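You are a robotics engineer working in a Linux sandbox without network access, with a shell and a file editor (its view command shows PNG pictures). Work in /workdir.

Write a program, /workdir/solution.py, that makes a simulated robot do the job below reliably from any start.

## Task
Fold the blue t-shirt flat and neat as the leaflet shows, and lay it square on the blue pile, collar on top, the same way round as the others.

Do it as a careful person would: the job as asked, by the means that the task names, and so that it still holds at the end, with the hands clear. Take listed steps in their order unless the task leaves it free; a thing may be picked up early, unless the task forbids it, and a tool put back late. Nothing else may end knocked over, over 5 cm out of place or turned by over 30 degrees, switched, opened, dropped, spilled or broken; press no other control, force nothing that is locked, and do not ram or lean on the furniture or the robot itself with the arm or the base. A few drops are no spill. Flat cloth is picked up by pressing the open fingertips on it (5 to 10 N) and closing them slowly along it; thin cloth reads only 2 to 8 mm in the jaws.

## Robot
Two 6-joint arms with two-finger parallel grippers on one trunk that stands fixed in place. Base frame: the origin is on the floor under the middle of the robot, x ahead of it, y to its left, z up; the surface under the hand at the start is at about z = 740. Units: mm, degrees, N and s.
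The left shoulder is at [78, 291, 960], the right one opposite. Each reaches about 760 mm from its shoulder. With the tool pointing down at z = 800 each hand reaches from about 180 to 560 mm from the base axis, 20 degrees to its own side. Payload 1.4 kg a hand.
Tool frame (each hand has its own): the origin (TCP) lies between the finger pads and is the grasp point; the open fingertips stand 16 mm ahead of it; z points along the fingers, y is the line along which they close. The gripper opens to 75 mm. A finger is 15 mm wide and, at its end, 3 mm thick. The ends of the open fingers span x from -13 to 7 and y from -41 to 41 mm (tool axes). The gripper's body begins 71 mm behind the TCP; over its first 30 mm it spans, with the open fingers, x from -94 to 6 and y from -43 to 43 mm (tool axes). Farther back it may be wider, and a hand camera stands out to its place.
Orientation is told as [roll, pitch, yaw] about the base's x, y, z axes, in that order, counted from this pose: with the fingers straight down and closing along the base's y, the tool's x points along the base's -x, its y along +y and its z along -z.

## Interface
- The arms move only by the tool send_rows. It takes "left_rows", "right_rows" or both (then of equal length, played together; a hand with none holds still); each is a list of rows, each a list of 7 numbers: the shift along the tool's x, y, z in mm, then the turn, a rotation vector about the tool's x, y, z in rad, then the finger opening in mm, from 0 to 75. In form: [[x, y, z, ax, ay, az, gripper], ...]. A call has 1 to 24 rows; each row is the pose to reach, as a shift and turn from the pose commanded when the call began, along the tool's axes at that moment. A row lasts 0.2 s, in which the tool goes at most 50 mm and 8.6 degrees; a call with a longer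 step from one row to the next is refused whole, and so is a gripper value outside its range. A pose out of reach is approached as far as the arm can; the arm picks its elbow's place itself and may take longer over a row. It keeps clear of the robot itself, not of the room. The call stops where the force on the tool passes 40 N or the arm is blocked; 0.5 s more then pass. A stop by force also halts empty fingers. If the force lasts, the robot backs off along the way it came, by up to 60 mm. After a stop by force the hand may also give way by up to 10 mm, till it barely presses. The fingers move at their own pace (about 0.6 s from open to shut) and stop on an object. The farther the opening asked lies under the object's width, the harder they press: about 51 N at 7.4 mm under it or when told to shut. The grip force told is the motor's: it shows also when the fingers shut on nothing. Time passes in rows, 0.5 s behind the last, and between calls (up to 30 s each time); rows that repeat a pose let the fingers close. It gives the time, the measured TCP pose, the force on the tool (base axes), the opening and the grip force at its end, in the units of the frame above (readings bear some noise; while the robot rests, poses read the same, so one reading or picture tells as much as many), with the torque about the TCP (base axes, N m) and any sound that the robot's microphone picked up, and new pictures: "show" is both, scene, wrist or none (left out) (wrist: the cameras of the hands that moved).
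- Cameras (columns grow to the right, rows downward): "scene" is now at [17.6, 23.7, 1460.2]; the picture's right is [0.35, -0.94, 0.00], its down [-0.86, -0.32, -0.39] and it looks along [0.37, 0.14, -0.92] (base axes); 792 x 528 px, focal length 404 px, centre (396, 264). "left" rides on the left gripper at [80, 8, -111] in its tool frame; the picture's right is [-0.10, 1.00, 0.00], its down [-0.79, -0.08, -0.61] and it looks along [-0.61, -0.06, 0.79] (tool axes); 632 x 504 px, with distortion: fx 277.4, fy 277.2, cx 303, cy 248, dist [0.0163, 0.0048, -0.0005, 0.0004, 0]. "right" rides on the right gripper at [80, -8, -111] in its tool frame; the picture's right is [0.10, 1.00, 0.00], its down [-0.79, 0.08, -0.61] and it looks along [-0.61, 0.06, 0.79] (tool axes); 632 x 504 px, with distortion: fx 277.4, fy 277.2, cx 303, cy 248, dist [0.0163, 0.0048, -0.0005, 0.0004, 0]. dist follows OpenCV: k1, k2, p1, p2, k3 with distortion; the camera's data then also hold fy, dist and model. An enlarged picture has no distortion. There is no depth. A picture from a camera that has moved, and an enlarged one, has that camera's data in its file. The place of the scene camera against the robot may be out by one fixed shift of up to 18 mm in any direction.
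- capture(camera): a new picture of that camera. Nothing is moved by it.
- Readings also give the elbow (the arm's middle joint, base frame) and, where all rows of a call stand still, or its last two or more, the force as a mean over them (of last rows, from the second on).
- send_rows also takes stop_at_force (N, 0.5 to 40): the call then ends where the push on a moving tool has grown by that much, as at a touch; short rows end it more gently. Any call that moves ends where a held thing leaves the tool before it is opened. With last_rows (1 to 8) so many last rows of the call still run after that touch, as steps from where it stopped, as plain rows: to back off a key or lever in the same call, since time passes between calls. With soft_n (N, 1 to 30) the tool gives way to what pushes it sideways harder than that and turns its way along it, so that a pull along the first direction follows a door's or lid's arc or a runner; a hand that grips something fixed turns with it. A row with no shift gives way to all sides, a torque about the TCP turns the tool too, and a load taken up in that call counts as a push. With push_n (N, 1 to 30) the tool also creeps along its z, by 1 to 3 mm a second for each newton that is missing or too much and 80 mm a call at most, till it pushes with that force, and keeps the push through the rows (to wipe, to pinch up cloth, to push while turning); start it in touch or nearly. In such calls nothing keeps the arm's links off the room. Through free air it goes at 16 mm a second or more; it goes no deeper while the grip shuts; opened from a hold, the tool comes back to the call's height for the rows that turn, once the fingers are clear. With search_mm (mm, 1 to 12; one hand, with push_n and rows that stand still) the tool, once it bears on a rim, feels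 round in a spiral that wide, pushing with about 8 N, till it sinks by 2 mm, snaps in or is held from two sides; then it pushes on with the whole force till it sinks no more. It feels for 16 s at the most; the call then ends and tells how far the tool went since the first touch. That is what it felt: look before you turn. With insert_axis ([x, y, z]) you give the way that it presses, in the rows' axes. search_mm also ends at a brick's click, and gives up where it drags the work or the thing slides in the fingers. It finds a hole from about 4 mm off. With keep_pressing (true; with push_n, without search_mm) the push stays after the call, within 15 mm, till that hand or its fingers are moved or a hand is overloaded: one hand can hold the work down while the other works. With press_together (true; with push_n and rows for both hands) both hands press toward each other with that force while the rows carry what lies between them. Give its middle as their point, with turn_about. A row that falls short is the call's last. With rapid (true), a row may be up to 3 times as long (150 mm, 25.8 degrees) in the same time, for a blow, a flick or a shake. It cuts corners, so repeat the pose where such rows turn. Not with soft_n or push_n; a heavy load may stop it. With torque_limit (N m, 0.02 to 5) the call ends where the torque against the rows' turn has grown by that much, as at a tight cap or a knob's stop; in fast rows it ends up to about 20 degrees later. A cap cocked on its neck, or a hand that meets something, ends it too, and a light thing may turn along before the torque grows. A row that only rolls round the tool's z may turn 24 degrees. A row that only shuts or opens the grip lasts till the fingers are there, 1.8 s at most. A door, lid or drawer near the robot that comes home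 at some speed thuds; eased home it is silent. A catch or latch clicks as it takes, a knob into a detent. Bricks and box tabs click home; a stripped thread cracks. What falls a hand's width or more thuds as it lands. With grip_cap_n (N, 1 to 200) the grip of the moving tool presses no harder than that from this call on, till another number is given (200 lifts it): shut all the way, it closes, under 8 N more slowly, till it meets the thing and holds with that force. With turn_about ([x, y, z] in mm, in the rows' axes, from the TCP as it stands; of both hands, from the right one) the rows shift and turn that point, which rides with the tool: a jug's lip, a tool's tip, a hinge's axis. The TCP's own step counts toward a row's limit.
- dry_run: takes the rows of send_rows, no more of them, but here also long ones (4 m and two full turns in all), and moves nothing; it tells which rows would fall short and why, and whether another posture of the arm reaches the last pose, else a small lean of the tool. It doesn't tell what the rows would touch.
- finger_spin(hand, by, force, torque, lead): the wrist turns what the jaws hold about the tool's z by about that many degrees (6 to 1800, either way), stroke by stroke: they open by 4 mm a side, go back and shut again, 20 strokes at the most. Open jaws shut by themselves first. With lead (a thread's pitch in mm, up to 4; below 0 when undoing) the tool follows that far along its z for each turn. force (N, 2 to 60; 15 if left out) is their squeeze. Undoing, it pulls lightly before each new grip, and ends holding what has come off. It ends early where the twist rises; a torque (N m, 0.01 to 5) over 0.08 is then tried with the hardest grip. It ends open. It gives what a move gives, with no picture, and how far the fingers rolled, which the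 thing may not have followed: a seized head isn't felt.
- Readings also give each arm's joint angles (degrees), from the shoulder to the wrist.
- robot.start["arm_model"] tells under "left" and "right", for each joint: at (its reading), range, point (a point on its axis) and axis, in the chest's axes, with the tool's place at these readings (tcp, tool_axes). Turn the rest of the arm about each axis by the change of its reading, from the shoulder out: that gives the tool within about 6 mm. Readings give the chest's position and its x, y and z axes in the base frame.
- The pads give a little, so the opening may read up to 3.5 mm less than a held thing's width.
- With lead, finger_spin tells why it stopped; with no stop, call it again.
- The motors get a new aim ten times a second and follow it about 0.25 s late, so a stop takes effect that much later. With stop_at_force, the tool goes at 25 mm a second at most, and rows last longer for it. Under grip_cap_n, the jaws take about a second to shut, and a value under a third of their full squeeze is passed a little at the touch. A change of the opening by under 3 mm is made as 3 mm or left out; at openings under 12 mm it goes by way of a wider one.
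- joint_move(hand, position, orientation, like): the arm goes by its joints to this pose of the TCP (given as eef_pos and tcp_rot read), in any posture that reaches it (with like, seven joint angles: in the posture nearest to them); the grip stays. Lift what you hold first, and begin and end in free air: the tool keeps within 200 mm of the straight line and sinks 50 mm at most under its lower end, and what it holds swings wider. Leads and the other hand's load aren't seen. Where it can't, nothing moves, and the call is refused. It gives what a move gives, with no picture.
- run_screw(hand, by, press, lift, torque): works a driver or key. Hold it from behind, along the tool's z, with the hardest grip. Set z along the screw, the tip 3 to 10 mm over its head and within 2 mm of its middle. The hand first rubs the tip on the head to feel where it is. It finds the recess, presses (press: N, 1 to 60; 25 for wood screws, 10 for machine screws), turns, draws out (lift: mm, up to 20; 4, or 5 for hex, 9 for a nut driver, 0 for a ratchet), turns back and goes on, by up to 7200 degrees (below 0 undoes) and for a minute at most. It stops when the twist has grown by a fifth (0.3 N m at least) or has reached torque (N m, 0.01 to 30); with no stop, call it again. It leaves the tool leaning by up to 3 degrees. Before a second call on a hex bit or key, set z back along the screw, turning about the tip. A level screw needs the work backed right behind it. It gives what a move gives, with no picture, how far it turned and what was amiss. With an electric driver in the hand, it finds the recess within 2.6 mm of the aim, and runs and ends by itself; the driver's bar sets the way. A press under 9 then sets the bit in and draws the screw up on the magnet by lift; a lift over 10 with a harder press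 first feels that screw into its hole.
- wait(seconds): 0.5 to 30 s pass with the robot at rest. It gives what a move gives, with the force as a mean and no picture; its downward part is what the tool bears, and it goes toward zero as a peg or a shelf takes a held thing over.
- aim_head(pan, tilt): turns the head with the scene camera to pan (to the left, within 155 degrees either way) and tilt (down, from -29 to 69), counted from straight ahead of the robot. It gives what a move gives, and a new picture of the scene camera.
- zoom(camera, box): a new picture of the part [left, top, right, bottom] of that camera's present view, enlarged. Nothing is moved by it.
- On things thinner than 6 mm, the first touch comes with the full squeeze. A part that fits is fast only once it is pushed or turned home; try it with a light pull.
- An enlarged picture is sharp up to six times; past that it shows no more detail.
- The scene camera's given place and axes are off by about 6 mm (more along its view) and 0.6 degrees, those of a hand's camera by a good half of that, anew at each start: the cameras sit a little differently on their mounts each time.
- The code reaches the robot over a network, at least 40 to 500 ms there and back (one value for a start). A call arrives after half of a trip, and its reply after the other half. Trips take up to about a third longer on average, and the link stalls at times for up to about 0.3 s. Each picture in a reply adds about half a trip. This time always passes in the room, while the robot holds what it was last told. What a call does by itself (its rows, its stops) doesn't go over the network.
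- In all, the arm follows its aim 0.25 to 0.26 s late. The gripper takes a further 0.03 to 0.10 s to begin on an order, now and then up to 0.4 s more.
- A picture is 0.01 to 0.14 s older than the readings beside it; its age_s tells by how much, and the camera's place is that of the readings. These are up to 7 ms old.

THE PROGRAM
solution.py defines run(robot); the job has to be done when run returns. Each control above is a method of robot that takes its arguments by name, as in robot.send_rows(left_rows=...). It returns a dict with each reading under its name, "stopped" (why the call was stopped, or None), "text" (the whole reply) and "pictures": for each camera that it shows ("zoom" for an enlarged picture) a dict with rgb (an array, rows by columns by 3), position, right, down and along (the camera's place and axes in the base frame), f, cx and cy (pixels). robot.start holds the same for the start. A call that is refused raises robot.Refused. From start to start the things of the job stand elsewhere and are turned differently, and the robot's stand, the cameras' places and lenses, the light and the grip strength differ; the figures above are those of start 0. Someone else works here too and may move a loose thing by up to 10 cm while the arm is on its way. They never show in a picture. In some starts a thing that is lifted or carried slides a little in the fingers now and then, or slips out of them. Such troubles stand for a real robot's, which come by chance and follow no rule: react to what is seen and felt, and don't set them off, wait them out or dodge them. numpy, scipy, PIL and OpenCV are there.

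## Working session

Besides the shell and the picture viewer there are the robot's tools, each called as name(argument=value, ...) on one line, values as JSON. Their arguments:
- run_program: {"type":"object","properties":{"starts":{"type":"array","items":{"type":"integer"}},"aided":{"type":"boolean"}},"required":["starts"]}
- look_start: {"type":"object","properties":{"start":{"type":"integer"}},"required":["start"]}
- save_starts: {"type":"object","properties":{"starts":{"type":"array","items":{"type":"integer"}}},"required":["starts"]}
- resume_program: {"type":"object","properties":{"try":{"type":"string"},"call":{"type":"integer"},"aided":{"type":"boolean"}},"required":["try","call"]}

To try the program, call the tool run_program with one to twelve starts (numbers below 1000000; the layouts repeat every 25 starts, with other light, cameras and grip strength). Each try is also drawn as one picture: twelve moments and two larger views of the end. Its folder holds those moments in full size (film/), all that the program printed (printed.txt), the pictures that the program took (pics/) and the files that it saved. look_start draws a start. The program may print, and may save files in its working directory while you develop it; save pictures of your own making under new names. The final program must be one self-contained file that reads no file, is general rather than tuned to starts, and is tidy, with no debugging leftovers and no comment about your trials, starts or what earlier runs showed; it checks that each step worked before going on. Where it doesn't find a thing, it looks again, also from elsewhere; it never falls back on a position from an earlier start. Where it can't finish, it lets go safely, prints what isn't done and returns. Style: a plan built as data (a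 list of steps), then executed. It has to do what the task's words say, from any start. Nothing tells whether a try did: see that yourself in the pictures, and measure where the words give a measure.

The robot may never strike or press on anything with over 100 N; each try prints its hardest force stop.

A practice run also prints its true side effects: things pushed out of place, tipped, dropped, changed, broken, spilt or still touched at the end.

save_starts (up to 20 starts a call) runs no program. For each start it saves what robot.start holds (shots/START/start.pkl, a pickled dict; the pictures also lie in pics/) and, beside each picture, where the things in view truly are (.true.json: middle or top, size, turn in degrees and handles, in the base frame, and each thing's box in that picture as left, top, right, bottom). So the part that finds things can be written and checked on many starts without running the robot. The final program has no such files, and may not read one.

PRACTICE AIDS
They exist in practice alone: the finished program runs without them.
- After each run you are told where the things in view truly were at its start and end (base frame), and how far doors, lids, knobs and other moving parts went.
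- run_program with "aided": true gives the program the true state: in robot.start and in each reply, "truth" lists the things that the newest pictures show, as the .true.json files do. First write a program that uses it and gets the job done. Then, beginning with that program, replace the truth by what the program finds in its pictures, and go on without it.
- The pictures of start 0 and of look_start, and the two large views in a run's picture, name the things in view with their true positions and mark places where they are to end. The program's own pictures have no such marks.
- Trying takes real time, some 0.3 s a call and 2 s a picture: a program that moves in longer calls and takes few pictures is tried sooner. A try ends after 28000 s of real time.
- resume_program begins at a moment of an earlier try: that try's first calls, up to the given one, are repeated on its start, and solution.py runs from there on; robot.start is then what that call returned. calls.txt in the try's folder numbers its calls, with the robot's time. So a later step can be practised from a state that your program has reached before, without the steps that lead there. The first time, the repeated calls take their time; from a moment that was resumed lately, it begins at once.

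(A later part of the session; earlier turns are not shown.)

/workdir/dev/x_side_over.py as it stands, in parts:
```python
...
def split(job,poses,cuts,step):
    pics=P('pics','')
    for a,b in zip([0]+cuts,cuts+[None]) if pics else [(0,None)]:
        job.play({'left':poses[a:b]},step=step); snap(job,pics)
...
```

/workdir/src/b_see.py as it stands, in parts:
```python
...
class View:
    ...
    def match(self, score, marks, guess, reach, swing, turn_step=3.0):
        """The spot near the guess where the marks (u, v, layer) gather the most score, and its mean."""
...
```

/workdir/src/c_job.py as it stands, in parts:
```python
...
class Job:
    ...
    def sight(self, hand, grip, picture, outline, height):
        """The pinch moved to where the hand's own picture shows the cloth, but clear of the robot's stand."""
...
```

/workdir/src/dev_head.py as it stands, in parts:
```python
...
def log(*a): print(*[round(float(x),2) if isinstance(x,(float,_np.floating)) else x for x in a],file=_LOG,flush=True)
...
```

```bash
cd /workdir/src; cat sl.py; python3 sl.py 043,046 | cut -c1-150; sed -n '/STEP 11/,$p' ../runs/046_start183/log.txt | grep "t=" | cut -c1-130;  sed -n '/STEP 11/,$p' ../runs/046_start189/log.txt | grep "t=" | cut -c1-130
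```

```text
import sys,re,glob,numpy as np
for r in sys.argv[1].split(','):
  for d in sorted(glob.glob(f'/workdir/runs/{r}_*')):
    try: L=open(d+'/log.txt').read().split('\n')
    except: continue
    for i,l in enumerate(L):
        if l.startswith('slide'):
            a=np.array(re.findall(r'Spot\(\((\S+),(\S+)\),(\S+)\)',l),float)
            nx=[x for x in L[i+1:] if x.startswith(('pile Spot','slide','RETRY'))][:2]
            if len(nx)<2 or not nx[1].startswith('pile'): continue
            b=np.array(re.findall(r'Spot\(\((\S+),(\S+)\),(\S+)\)',nx[1])[0],float)
            print(d[-12:],a[0].round().astype(int),'->',a[1].round().astype(int),'by',round(a[1][2]-a[0][2]),'err',(b-a[1]).round().astype(int),*[x if not re.match(r'-?\d+\.\d+',x) else round(float(x)) for x in l.split()[3:]])
043_start150 [529 445   0] -> [492 175 -12] by -12 err [ 4  6 -2] side -90 skew -2 offset 15 lean -30 roll 0 room 4
043_start150 [495 181 -14] -> [529 445   0] by 15 err [0 0 4] side 90 skew 0 offset -13 lean 0 roll 0 room 8
043_start153 [369 432 -24] -> [345 175   8] by 32 err [12  6  7] side -90 skew 3 offset -36 lean 0 roll 0 room 46
043_start153 [357 181  15] -> [369 432 -24] by -39 err [-1  0  5] side 90 skew 2 offset 36 lean 10 roll 0 room 14
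043_start155 [419 350 -16] -> [390 175  -4] by 12 err [2 2 1] side -90 skew 1 offset -18 lean 0 roll 0 room 46
043_start155 [392 177  -3] -> [419 350 -16] by -13 err [-6 -4  3] side 90 skew 0 offset 18 lean 10 roll 0 room 30
043_start157 [345 449   1] -> [361 175   4] by 3 err [0 6 0] side -90 skew 1 offset -4 lean 0 roll 0 room 46
043_start157 [360 181   4] -> [345 449   1] by -4 err [-5 -6  4] side 90 skew 1 offset 2 lean 10 roll 0 room 23
043_start158 [523 470  28] -> [522 175 -20] by -48 err [ 44 -27  19] side -90 skew -4 offset 48 lean -10 roll 10 room 19
043_start158 [565 148  -1] -> [523 470  28] by 29 err [ 3 -5 -1] side 90 skew -6 offset -13 lean 0 roll -25 room -27
043_start160 [383 346 -13] -> [362 175  -2] by 11 err [ 0  5 -1] side -90 skew 0 offset -17 lean 0 roll 0 room 46
043_start160 [362 180  -3] -> [383 346 -13] by -10 err [  6 -10   0] side 90 skew 1 offset 14 lean 10 roll 0 room 40
043_start163 [372 433 -10] -> [356 175   2] by 12 err [-5  6  0] side -90 skew 1 offset -13 lean 0 roll 0 room 46
043_start163 [352 182   2] -> [372 433 -10] by -12 err [ 5 -5  2] side 90 skew 0 offset 13 lean 10 roll 0 room 35
043_start164 [418 478   0] -> [415 175  -2] by -2 err [-3  9 -4] side -90 skew 0 offset 2 lean 0 roll 0 room 26
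043_start164 [412 184  -6] -> [418 478   0] by 6 err [ 7 -6  0] side 90 skew 1 offset -7 lean 10 roll 0 room 18
043_start165 [465 324  16] -> [480 175  -2] by -18 err [-5  3 -3] side -90 skew -1 offset 31 lean 0 roll 0 room 46
043_start165 [475 178  -5] -> [465 324  16] by 21 err [ 5 -2  0] side 90 skew -1 offset -33 lean 0 roll -10 room 25
043_start167 [395 411  -5] -> [385 175   0] by 5 err [ 0  6 -1] side -90 skew 0 offset -5 lean 0 roll 0 room 46
043_start167 [384 181  -1] -> [395 411  -5] by -4 err [-1 -2  2] side 90 skew 0 offset 4 lean 10 roll 0 room 24
043_start169 [325 366 -23] -> [315 175  10] by 33 err [-3  4 -2] side -90 skew 4 offset -49 lean -10 roll 0 room 3
043_start169 [312 179   8] -> [325 366 -23] by -32 err [12 -9 -6] side 90 skew 3 offset 37 lean 0 roll 15 room 7
043_start173 [340 472  10] -> [376 175   2] by -8 err [3 8 0] side -90 skew 1 offset 6 lean 0 roll 0 room 46
043_start173 [379 183   2] -> [340 472  10] by 8 err [4 0 4] side 90 skew 1 offset -9 lean 10 roll 0 room 14
046_start175 [526 445   2] -> [489 175 -12] by -14 err [ 8 -2 -2] side -90 skew -3 offset 17 lean -30 roll 0 room 7
046_start175 [497 173 -14] -> [526 445   2] by 15 err [-6 -6  4] side 90 skew 0 offset -14 lean 0 roll -5 room 31
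046_start177 [350 448 -20] -> [342 175  10] by 30 err [-23  -2  -5] side -90 skew 3 offset -33 lean 0 roll 0 room 42
046_start177 [319 173   5] -> [350 448 -20] by -25 err [ 12 -15  -5] side 90 skew 1 offset 21 lean 10 roll 0 room 22
046_start178 [370 428 -24] -> [344 175   8] by 32 err [24 26 18] side -90 skew 2 offset -35 lean 0 roll 0 room 46
046_start178 [368 200  26] -> [370 428 -24] by -50 err [ 20 -35 -23] side 90 skew -2 offset 57 lean 10 roll 0 room -1
046_start178 [390 393 -47] -> [370 428 -24] by 23 err [-2 -2 -3] side 180 skew -25 offset -37 lean 0 roll 0 room 9
046_start182 [349 446   0] -> [366 175   4] by 4 err [-3  4  1] side -90 skew 1 offset -5 lean 0 roll 0 room 46
046_start182 [363 179   5] -> [349 446   0] by -4 err [ 0 -5  4] side 90 skew 0 offset 3 lean 10 roll 0 room 20
046_start183 [518 470  28] -> [521 175 -20] by -48 err [ 5 -5 -2] side -90 skew -3 offset 46 lean -30 roll 5 room 21
046_start183 [526 170 -22] -> [518 470  28] by 50 err [-47 -35  31] side 90 skew -1 offset -40 lean 0 roll -20 room 30
046_start185 [385 347 -13] -> [367 175   0] by 13 err [-2  5 -1] side -90 skew 0 offset -19 lean 0 roll 0 room 46
046_start185 [365 180  -1] -> [385 347 -13] by -12 err [ 7 -6 -1] side 90 skew 0 offset 17 lean 10 roll 0 room 38
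046_start187 [463 491  30] -> [495 175 -14] by -44 err [-6  8 -4] side -90 skew -2 offset 38 lean -10 roll 0 room 27
046_start187 [489 183 -18] -> [463 491  30] by 48 err [2 0 3] side 90 skew -1 offset -37 lean 0 roll -5 room 14
046_start188 [366 429 -10] -> [353 175   2] by 12 err [-4  4  0] side -90 skew 1 offset -15 lean 0 roll 0 room 46
046_start188 [350 179   2] -> [366 429 -10] by -13 err [ 4 -7  1] side 90 skew 0 offset 12 lean 10 roll 0 room 34
046_start189 [416 480   0] -> [414 175  -2] by -2 err [-3 11 -4] side -90 skew 1 offset 0 lean 0 roll 0 room 24
046_start189 [411 186  -6] -> [416 480   0] by 5 err [30  6 -2] side 90 skew 2 offset -8 lean 10 roll 0 room 20
046_start192 [393 412  -5] -> [384 175   0] by 5 err [1 7 0] side -90 skew 0 offset -6 lean 0 roll 0 room 46
046_start192 [385 182   0] -> [393 412  -5] by -6 err [ 3 -5  0] side 90 skew 1 offset 5 lean 10 roll 0 room 22
046_start195 [359 314  13] -> [378 175   0] by -13 err [4 4 0] side -90 skew 1 offset 22 lean 0 roll 0 room 46
046_start195 [381 179   0] -> [359 314  13] by 13 err [-5  2  4] side 90 skew 3 offset -27 lean 0 roll 0 room 44
046_start198 [343 472   9] -> [377 175   2] by -7 err [0 8 0] side -90 skew 1 offset 5 lean 0 roll 0 room 46
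046_start198 [377 183   2] -> [343 472   9] by 7 err [ 8 -4  2] side 90 skew 1 offset -8 lean 10 roll 0 room 16
  t=237.2 l aim [506.3  16.7 851. ] err [-0.2  0.9 -0. ] ori [-112.    0.   20.] F [-1.4, 1.1, 0.4] gap 37.2
  t=239.1 l aim [506.3  16.7 754.4] err [ 0.6 -0.4  1.5] ori [-112.    0.   20.] F [-0.2, 0.5, 0.8] gap 37.2
  t=239.8 l aim [506.3  16.7 750.9] err [ 0.4 -0.9  1.7] ori [-112.    0.   20.] F [-0.5, -0.7, 0.3] gap 37.2
  t=240.6 l aim [506.3  16.7 747.4] err [-0.6 -0.8  1.7] ori [-112.    0.   20.] F [1.1, 0.4, 0.3] gap 37.2
  t=241.4 l aim [506.3  16.7 743.9] err [-0.2 -0.5  0.9] ori [-112.    0.   20.] F [0.2, -0.3, -0.2] gap 37.2
  t=242.2 l aim [506.3  16.7 740.4] err [-0.2 -0.2  2.2] ori [-112.    0.   20.] F [-1.4, 0.2, 4.0] gap 37.2
  t=247.6 l aim [606.  368.3 746.6] err [ 7.  -3.8  1.7] ori [-67.   1.  21.] F [-0.2, -2.3, 1.4] gap 37.2
  t=248.5 l aim [600.4 399.5 746.6] err [ 7.9 -4.9  0.8] ori [-63.   1.  21.] F [1.1, -1.0, 2.6] gap 37.2
  t=249.3 l aim [611.6 378.3 746.6] err [ 0.7 -0.5  0.4] ori [-62.   0.  20.] F [-1.8, -1.1, 0.6] gap 37.2
  t=251.1 l aim [611.6 378.3 851. ] err [-0.4 -1.1 -3.2] ori [-62.   0.  20.] F [-0.6, -0.1, -0.7] gap 37.2
  t=255.1 l aim [130. 520. 965.] err [-0.6 -1.  -1.8] ori [60.  0.  0.] F [-0.5, 1.6, 0.3] gap 37.2
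  t=256.8 l aim [130. 520. 965.] err [-0.5 -1.7 -1.7] ori [60.  0.  0.] F [0.1, -0.6, 0.1] gap 30.4
  t=256.8 r aim [ 130. -520.  965.] err [1.7 0.9 0.4] ori [-60.   0.   0.] F [-1.0, -0.1, 0.5] gap 30.0
  t=291.5 l aim [404.3  37.2 851. ] err [-2.1  0.4 -0.5] ori [-95. -10.  -0.] F [2.2, -0.9, -0.1] gap 74.5
  t=293.6 l aim [404.3  37.2 750.3] err [-2.3  1.  -0.6] ori [-96. -10.  -0.] F [-0.7, 0.7, 0.6] gap 74.5
  t=294.4 l aim [404.3  37.2 747.4] err [-2.6  1.7 -0. ] ori [-96. -10.  -0.] F [0.0, 0.4, 1.8] gap 74.5
  t=295.2 l aim [404.3  37.2 745.9] err [-2.1  1.7 -0.3] ori [-95. -10.  -0.] F [-0.3, -0.2, 0.1] gap 74.5
  t=296.0 l aim [404.3  37.2 743. ] err [-1.9  1.8  0. ] ori [-95. -10.  -0.] F [-0.5, -0.4, 0.4] gap 74.5
  t=296.8 l aim [404.3  37.2 740.2] err [-2.   1.5  1. ] ori [-95. -10.  -0.] F [-1.2, 1.0, 3.2] gap 74.5
  t=297.6 l aim [404.3  37.2 738.7] err [-2.   1.5  2.4] ori [-95. -10.  -0.] F [-0.8, 0.6, 4.6] gap 74.5
  t=302.6 l aim [423.1 379.1 745.2] err [-0.9  0.1  0.3] ori [-91.  -9.  -0.] F [-0.6, -1.4, 1.2] gap 74.5
  t=303.4 l aim [422.9 355.1 745.2] err [0.8 2.1 0.9] ori [-91. -10.   0.] F [-1.1, -0.8, -0.2] gap 74.5
  t=305.2 l aim [422.9 355.1 851. ] err [-1.   2.3 -1.5] ori [-91. -10.  -0.] F [1.2, 0.7, -0.9] gap 74.5
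  t=310.1 l aim [130. 520. 965.] err [-0.3  1.3  3.6] ori [60.  0.  1.] F [0.0, 0.4, -0.4] gap 74.5
  t=311.8 l aim [130. 520. 965.] err [-0.4  1.2  3.7] ori [60. -0.  1.] F [-0.6, 0.9, -0.2] gap 30.4
  t=311.8 r aim [ 130. -520.  965.] err [-1.9  4.7 -2.4] ori [-60.  -0.   0.] F [0.7, -0.7, -0.2] gap 30.1
```

```bash
cd /workdir/src; sed -n '/STEP 2/,/STEP 3/p' ../runs/046_start189/log.txt | grep -v TRUTH | cut -c1-140 | grep -B8 -A14 "held thing"; echo; sed -n '/STEP 4/,/STEP 5/p' ../runs/046_start182/log.txt | grep -v TRUTH | cut -c1-140 | grep -B8 -A12 "held thing"; echo;  sed -n '/STEP 9/,/RETRY/p' ../runs/046_start189/log.txt | grep -v TRUTH | cut -c1-200 | grep -v " r aim" | head -32
```

```text
course right [0. 0. 0.] room 26
  t=46.6 r aim [ 634.6 -254.6  762.8] err [-0.3  0.6 -0.4] ori [-2. 30.  3.] F [2.4, 1.1, -0.1] gap 2.2
  t=46.6 l aim [ 312.4 -160.8  753.6] err [ 1.   1.3 -0.4] ori [ 1.  5. -8.] F [-1.9, 1.4, -0.1] gap 0.5
course right [  0. -15.   0.] room 7
course left [-30.   0.   0.] room 4
course right [  0. -15.   0.] room 4
  t=48.6 r aim [ 634.4 -229.4  822.2] err [0. 0. 0.] ori [-1. 33.  3.] F [2.0, 0.3, -0.1] gap 2.2
  t=48.6 l aim [ 312.5 -151.3  775.2] err [0. 0. 0.] ori [  2.   4. -14.] F [1.8, -1.9, -0.4] gap 0.0
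> stopped in row 7 (left hand): the held thing left the tool; the commanded pose is now the measured one
RETRY the cloth was not carried all the way
  t=50.0 l aim [ 312.5 -151.3  775.2] err [-0.2  0.1 -0.5] ori [  2.   4. -14.] F [1.3, -0.3, -0.5] gap 30.1
  t=50.0 r aim [ 634.4 -229.4  822.2] err [-0.4  0.4 -0.7] ori [-1. 33.  3.] F [-0.2, -0.5, -0.5] gap 30.2
course left [0. 0. 0.] room 59
course right [0. 0. 0.] room 24
course left [0. 0. 0.] room 24
  t=51.5 l aim [ 312.5 -151.3  845.2] err [ 0.3 -0.6 -2.8] ori [  2.   4. -14.] F [-2.4, 0.8, -0.7] gap 30.1
  t=51.5 r aim [ 634.4 -229.4  892.2] err [ 0.3  1.6 -1.4] ori [-1. 33.  3.] F [-1.1, -0.5, -1.4] gap 30.2
  t=56.1 l aim [130. 520. 965.] err [ 0.5  0.1 -0.7] ori [60.  0.  0.] F [0.6, -0.5, 0.1] gap 30.1
  t=56.1 r aim [ 130. -520.  965.] err [-2.5  1.7 -1.6] ori [-60.   0.   0.] F [0.2, -1.5, 0.6] gap 30.2
zoom call 39 fold the first side and sleeve in
half Spot((297.3,-13.6),0.2) 0.82 [161.5 162.5 162.5 163.5 163.5 204.5 202.5 204.5 173.5]
AGAIN fold the first side and sleeve in
grip right [ 557.8 -189.2  740. ] off 0.0 yaw 0.19 tilt 20.0 gap None room 42

sighted left [-10.  13.   0.] 0.58 h 0.28
  t=113.3 l aim [507.4 235.4 734.4] err [-1.6  5.   6.6] ori [-0.  4. -2.] F [-0.9, 1.2, 8.0] gap 3.1
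folding 98.9 94.5
course left [  0. -15.   0.] room 31
course right [ 15. -15. -15.] room -2
course left [-30.   0.   0.] room 7
  t=114.9 l aim [504.8 235.8 777.6] err [0. 0. 0.] ori [ 0.  5. -5.] F [-1.0, -0.1, -1.0] gap 2.9
  t=114.9 r aim [203.1 143.5 766. ] err [0. 0. 0.] ori [-18. -14.  -5.] F [1.4, 2.5, -0.2] gap 0.8
> stopped in row 4 (right hand): the held thing left the tool; the commanded pose is now the measured one
RETRY the cloth was not carried all the way
  t=116.6 l aim [504.8 235.8 777.6] err [-0.6  0.  -0.5] ori [ 0.  5. -5.] F [-0.6, -0.4, 0.8] gap 29.9
  t=116.6 r aim [203.1 143.5 766. ] err [0.5 0.2 0.4] ori [-18. -14.  -5.] F [-0.8, -1.3, -0.3] gap 29.9
course left [0. 0. 0.] room 61
course right [0. 0. 0.] room 7
course left [0. 0. 0.] room 7
  t=118.3 l aim [504.8 235.8 847.6] err [-0.3 -0.4 -1.5] ori [ 0.  5. -5.] F [1.3, -0.2, 0.2] gap 29.9
  t=118.3 r aim [203.1 143.5 836. ] err [-0.5 -1.5 -1.2] ori [-18. -14.  -6.] F [1.2, 1.7, -1.3] gap 29.9
  t=123.4 l aim [130. 520. 965.] err [ 1.  -0.3  0.4] ori [60.  0.  0.] F [1.2, 0.4, 2.0] gap 29.9
  t=123.4 r aim [ 130. -520.  965.] err [-1.9 -0.9 -0.5] ori [-60.  -0.   0.] F [-0.4, 0.3, -0.1] gap 29.9
zoom call 68 fold the second side and sleeve in
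half Spot((174.7,-20.5),4.9) 0.55 [170.5 172.5 172.5 172.5 171.5 170.5 226.5 244.5 212.5]

STEP 9 turn the packet over onto the pile call 134 t 222.9
abreast [15. 35.] 30 room 13
  t=228.4 l aim [456.5 -14.3 830. ] err [ 1.4 -1.2  1. ] ori [-82.  15.  -8.] F [-2.4, 1.6, -0.1] gap 75.1
  t=229.4 l aim [456.5 -14.3 803. ] err [-0.2 -0.5  1. ] ori [-82.  15.  -8.] F [1.4, -0.7, -0.3] gap 75.1
sighted left [  4. -19.   0.] 0.57 h 3
sighted right [ 16. -10.   0.] 0.33 h 3
  t=231.0 l aim [460.1 -28.9 801.6] err [0. 0. 0.] ori [-82.  15.  -8.] F [-0.6, -0.1, 0.2] gap 43.9
> left hand out of reach, approached as far as the arm can: row 1 (row 1: the arm can't take that pose from this posture; short by 7.0 mm and 0.0 degrees)
  t=231.8 l aim [460.1 -28.9 798.2] err [-2.1  1.3 -2. ] ori [-82.  15.  -9.] F [1.5, -0.1, -0.6] gap 43.9
  t=232.7 l aim [460.1 -28.9 794.7] err [-1.2  1.3 -0.4] ori [-82.  15.  -8.] F [-1.9, 1.7, 0.7] gap 43.9
  t=233.4 l aim [460.1 -28.9 791.3] err [-1.8  1.9 -1.9] ori [-82.  15.  -9.] F [1.9, -0.2, -0.6] gap 43.9
  t=234.2 l aim [460.1 -28.9 787.8] err [-0.7  1.1 -0.8] ori [-82.  15.  -8.] F [-0.4, -0.1, -0.5] gap 43.9
  t=235.1 l aim [460.1 -28.9 784.3] err [-2.2  1.5 -1.7] ori [-82.  15.  -9.] F [0.5, -0.3, 0.9] gap 43.9
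  t=235.8 l aim [460.1 -28.9 780.9] err [-1.1  0.3 -0.4] ori [-82.  15.  -8.] F [-0.8, 0.9, 0.1] gap 43.9
  t=236.7 l aim [460.1 -28.9 777.4] err [-0.9  1.3 -1. ] ori [-82.  15.  -8.] F [-0.9, 0.3, 0.2] gap 43.9
  t=237.4 l aim [460.1 -28.9 774. ] err [-0.5  0.9 -0.9] ori [-82.  15.  -8.] F [-2.5, 1.9, -0.3] gap 43.9
  t=238.2 l aim [460.1 -28.9 770.5] err [-0.7  0.8 -0.4] ori [-82.  15.  -8.] F [0.0, -0.3, -0.5] gap 43.9
  t=239.1 l aim [460.1 -28.9 767.1] err [-0.9  1.6 -1.8] ori [-82.  15.  -9.] F [2.5, -1.3, 0.0] gap 43.9
  t=239.8 l aim [460.1 -28.9 763.6] err [-1.2  2.4 -2.8] ori [-82.  15.  -9.] F [-1.0, -0.5, -0.4] gap 43.9
  t=240.8 l aim [460.1 -28.9 760.2] err [-0.7  2.3 -1.6] ori [-82.  15.  -8.] F [-2.7, 1.4, 1.4] gap 43.9
  t=241.7 l aim [460.1 -28.9 756.7] err [-0.5  2.5 -2. ] ori [-82.  15.  -8.] F [-2.7, 1.9, 0.9] gap 43.9
  t=242.4 l aim [460.1 -28.9 753.3] err [-1.4  1.9 -0.8] ori [-82.  15.  -8.] F [2.6, -2.0, 0.7] gap 43.9
  t=243.2 l aim [460.1 -28.9 749.8] err [-1.4  1.7 -0. ] ori [-82.  15.  -8.] F [1.7, -1.9, 4.4] gap 43.9
  t=244.1 l aim [460.1 -28.9 748.1] err [-1.8  1.3  1.2] ori [-82.  15.  -8.] F [1.8, -0.4, 4.5] gap 43.9
RETRY the fingertips did not meet the table
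```

```bash
cd /workdir/src; python3 - <<'E'
import re,glob,numpy as np
rows=[]
for d in sorted(glob.glob('/workdir/runs/04[356]_*')):
    step=None; prev={}; sight={}
    L=open(d+'/log.txt').read().split('\n')
    for i,l in enumerate(L):
        if l.startswith('STEP'): step=l.split()[1]
        m=re.match(r'sighted (\w)\w+ \[(.*)\] (\S+) h (\S+)',l)
        if m: sight[m[1]]=(m[2].replace('.','').split()[:2],m[3],m[4])
        m=re.match(r'  t=(\S+) (\w) aim \[(.*?)\] err \[(.*?)\] ori \[(.*?)\] F \[(.*?)\] gap (\S+)',l)
        if m:
            h=m[2]; r=dict(aim=np.array(m[3].split(),float),err=np.array(m[4].split(),float),ori=m[5].replace('.','').split(),F=np.array(m[6].split(','),float),gap=float(m[7]))
            p=prev.get(h)
            if p and p['gap']>32 and p['gap']<36 and r['gap']<9 and r['aim'][2]<775 and step in '24':
                rest='\n'.join(L[i:]).split('zoom call')[0]
                res='MISS' if L[i+1].startswith('MISSED') else 'SLIP' if 'held thing' in rest else ''
                rows.append((r['gap'],f"{d[-12:]} {step} {h} x{p['aim'][0]:.0f} F{p['F'][2]:.0f}->{r['F'][2]:.0f} ori {' '.join(p['ori'])} err {r['err'].round().astype(int)} {sight[h][1:]} gap {r['gap']} {res}"))
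            prev[h]=r
for g,r in sorted(rows): print(r)
E
```

```text
043_start150 2 l x284 F7->6 ori 10 -5 3 err [ 1 -6  3] ('0.98', '8.56') gap 0.0 MISS
043_start160 2 r x209 F7->4 ori -13 -16 -3 err [-3  4  3] ('0.9', '5.19') gap 0.0 MISS
043_start164 2 l x312 F6->7 ori -0 5 3 err [ 2 -7  3] ('0.69', '4.89') gap 0.0 MISS
043_start167 4 r x290 F9->9 ori -23 -0 -6 err [ 3 11  7] ('0.74', '7.13') gap 0.0 MISS
045_start119 2 r x196 F7->3 ori -16 -16 -3 err [-3  5  5] ('0.55', '5.47') gap 0.0 MISS
045_start119 2 r x234 F9->8 ori -18 -16 -7 err [-6  6  9] ('0.63', '2.74') gap 0.0 MISS
045_start128 2 r x226 F6->6 ori -4 -10 -3 err [1 8 3] ('0.33', '5.33') gap 0.0 MISS
046_start175 4 r x258 F8->6 ori 175 15 3 err [4 9 4] ('0.72', '6.46') gap 0.0 MISS
046_start182 4 r x214 F7->6 ori -16 -16 -3 err [-2  9  6] ('0.62', '6.68') gap 0.0 MISS
046_start185 2 r x207 F9->9 ori -8 -11 -7 err [-4  5  5] ('0.77', '5.18') gap 0.0 MISS
046_start189 2 l x311 F6->7 ori 0 5 3 err [ 2 -8  3] ('0.72', '4.48') gap 0.2 MISS
043_start167 4 r x292 F7->7 ori -23 -0 -3 err [ 4 10  5] ('0.72', '7.53') gap 0.4 MISS
045_start158 2 l x311 F7->6 ori -0 5 3 err [ 1 -7  3] ('0.69', '4.08') gap 0.8 MISS
043_start150 4 r x268 F10->10 ori 178 10 3 err [ 4 12  6] ('0.69', '6.15') gap 1.1 MISS
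046_start183 2 l x310 F6->9 ori 0 5 3 err [  2 -11   4] ('0.8', '3.28') gap 1.1 MISS
046_start187 2 l x314 F9->10 ori -0 -0 3 err [  0 -10   5] ('0.82', '4.93') gap 1.1 MISS
043_start158 2 l x311 F8->6 ori -0 5 3 err [ 1 -8  3] ('0.68', '3.78') gap 1.2 MISS
046_start185 2 r x208 F5->6 ori -7 -10 -3 err [-2  5  3] ('0.88', '6.23') gap 1.2 MISS
043_start157 4 r x214 F6->7 ori -15 -16 -3 err [-1 10  7] ('0.89', '6.27') gap 1.5 
046_start182 4 r x211 F8->7 ori -17 -16 -7 err [-3  8  7] ('0.49', '6.81') gap 1.6 SLIP
043_start173 4 r x209 F8->7 ori -18 -16 -3 err [-2 11  9] ('0.91', '1.91') gap 1.8 
046_start182 4 r x191 F6->4 ori -16 -21 -3 err [-2  7  4] ('0.31', '6.41') gap 1.8 
046_start195 4 l x213 F9->7 ori 13 -10 3 err [-1 -8  5] ('0.94', '8.45') gap 1.8 
046_start188 2 l x193 F9->5 ori 21 -21 3 err [-3 -8  7] ('0.98', '9.4') gap 2.1 
046_start198 2 l x201 F7->7 ori 22 -21 3 err [-1 -9  6] ('0.96', '6.22') gap 2.1 
046_start198 4 r x205 F8->7 ori -12 -16 -3 err [-3 11  8] ('0.75', '2.1') gap 2.1 
046_start177 2 l x194 F6->5 ori 21 -21 3 err [-3 -7  7] ('0.73', '2.29') gap 2.2 
043_start165 4 l x251 F7->7 ori 23 -11 3 err [ 0 -8  6] ('0.69', '5.95') gap 2.3 
046_start175 2 l x284 F6->4 ori 16 -5 3 err [ 1 -5  2] ('0.93', '8.86') gap 2.3 
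046_start189 2 l x311 F10->12 ori -0 5 7 err [  1 -11   5] ('0.78', '4.0') gap 2.3 SLIP
045_start120 2 r x205 F6->6 ori -20 -21 -3 err [-2  8  6] ('0.89', '3.4') gap 2.4 
043_start173 2 l x201 F7->6 ori 23 -22 3 err [ -2 -10   8] ('0.95', '6.4') gap 2.5 
046_start189 2 l x331 F7->5 ori 179 -20 -4 err [ 7 -7  8] ('0.82', '-2.1') gap 2.5 
043_start157 2 l x186 F6->6 ori 21 -26 3 err [-4 -7  8] ('0.87', '4.91') gap 2.6 
043_start160 4 l x240 F6->6 ori 17 -11 3 err [  1 -10   6] ('0.9', '5.85') gap 2.6 
046_start178 4 l x216 F6->6 ori 11 -16 3 err [-2 -9  6] ('0.53', '1.77') gap 2.6 
046_start192 4 r x297 F7->8 ori -179 -5 3 err [5 7 7] ('0.72', '8.47') gap 2.6 
043_start158 2 l x310 F9->10 ori -0 5 7 err [  2 -11   7] ('0.8', '1.3') gap 2.7 
046_start183 4 r x334 F6->6 ori -179 -10 3 err [7 8 7] ('0.62', '0.74') gap 2.7 
046_start185 2 r x202 F12->14 ori -7 -11 -0 err [-3  7  7] ('0.56', '3.82') gap 2.7 
043_start164 2 l x312 F11->11 ori -1 5 7 err [  1 -10   6] ('0.82', '3.5') gap 2.9 
046_start182 2 l x185 F6->6 ori 20 -26 3 err [-3 -8  7] ('0.93', '4.61') gap 2.9 
043_start153 2 r x245 F9->4 ori -6 -10 -3 err [1 9 4] ('0.46', '5.13') gap 3.0 
046_start187 2 l x312 F9->10 ori -0 -0 7 err [ 0 -7  5] ('0.81', '4.44') gap 3.0 
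043_start155 4 l x248 F6->7 ori 20 -10 3 err [ 0 -8  5] ('0.88', '7.33') gap 3.1 
046_start185 4 l x240 F6->5 ori 16 -10 3 err [ 1 -9  5] ('0.88', '6.22') gap 3.1 
043_start150 2 l x280 F10->9 ori 11 -5 7 err [ 1 -8  6] ('0.85', '7.28') gap 3.2 
043_start167 4 r x289 F12->11 ori -23 -0 0 err [2 9 9] ('0.72', '6.8') gap 3.2 
043_start169 2 r x193 F7->6 ori -2 -16 -3 err [-6  4  6] ('0.79', '3.98') gap 3.2 
045_start128 2 r x248 F9->12 ori -5 -10 -7 err [-2 12  9] ('0.4', '4.07') gap 3.2 
046_start177 4 r x207 F6->6 ori -9 -16 -3 err [-3  8  7] ('0.9', '5.58') gap 3.2 
046_start189 4 r x327 F7->7 ori -10 10 -3 err [3 8 4] ('0.65', '6.35') gap 3.2 
043_start160 2 r x203 F8->6 ori -13 -15 -7 err [-3  5  5] ('0.74', '3.59') gap 3.3 
043_start163 2 l x193 F8->6 ori 20 -21 3 err [-2 -7  6] ('0.87', '9.65') gap 3.3 
045_start163 2 l x193 F6->6 ori 21 -21 3 err [-2 -9  7] ('0.9', '9.05') gap 3.3 
043_start165 2 r x245 F7->7 ori -2 -11 -3 err [-4  4  5] ('0.82', '3.35') gap 3.4 
045_start104 2 r x245 F6->8 ori -1 -10 -3 err [-3  5  5] ('0.86', '1.73') gap 3.4 
045_start158 2 l x311 F8->8 ori -1 5 7 err [ 1 -8  5] ('0.86', '2.8') gap 3.5 
043_start163 4 r x222 F6->9 ori -17 -16 -3 err [-2 10  6] ('0.73', '1.99') gap 3.6 
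043_start164 4 r x306 F9->11 ori -179 -5 3 err [5 9 9] ('0.64', '7.57') gap 3.8 
046_start183 2 l x310 F11->14 ori 0 5 7 err [  2 -14   8] ('0.77', '0.7') gap 3.8 
043_start158 4 r x335 F5->4 ori -179 -21 3 err [8 7 8] ('0.5', '0.19') gap 3.9 
043_start150 4 r x269 F8->9 ori 177 10 7 err [ 3 10  5] ('0.67', '5.37') gap 4.0 
043_start169 4 l x219 F6->5 ori 24 -16 3 err [ -1 -11   7] ('0.8', '5.57') gap 4.0 
046_start178 2 r x244 F6->6 ori -6 -10 -3 err [1 8 4] ('0.57', '4.92') gap 4.0 
043_start153 4 l x218 F7->7 ori 11 -16 3 err [-4 -8  8] ('0.56', '-0.02') gap 4.1 
045_start153 2 r x245 F6->6 ori -5 -10 -3 err [1 9 4] ('0.44', '5.03') gap 4.1 
043_start155 2 r x245 F8->11 ori 2 -11 -3 err [-4  9  8] ('0.85', '4.57') gap 4.2 
045_start145 2 r x204 F7->6 ori -11 -15 -3 err [-1  9  6] ('0.72', '4.24') gap 4.2 
046_start175 4 r x256 F9->10 ori 174 15 7 err [3 9 5] ('0.68', '5.7') gap 4.2 
046_start187 4 r x309 F6->6 ori 180 -10 4 err [6 7 7] ('0.93', '1.95') gap 4.2 
046_start188 4 r x212 F6->7 ori -15 -15 -3 err [ 0 10  5] ('0.8', '1.55') gap 4.2 
043_start167 2 l x275 F6->8 ori -2 -5 3 err [ 0 -8  5] ('0.97', '4.26') gap 4.3 
046_start192 2 l x275 F6->7 ori -2 -5 3 err [-1 -6  4] ('0.93', '4.57') gap 4.4 
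046_start195 2 r x206 F8->7 ori -10 -15 -3 err [-2  9  5] ('0.84', '4.15') gap 4.4 
045_start119 2 r x182 F12->9 ori -16 -16 0 err [-4  7  9] ('0.44', '4.05') gap 4.5 
```

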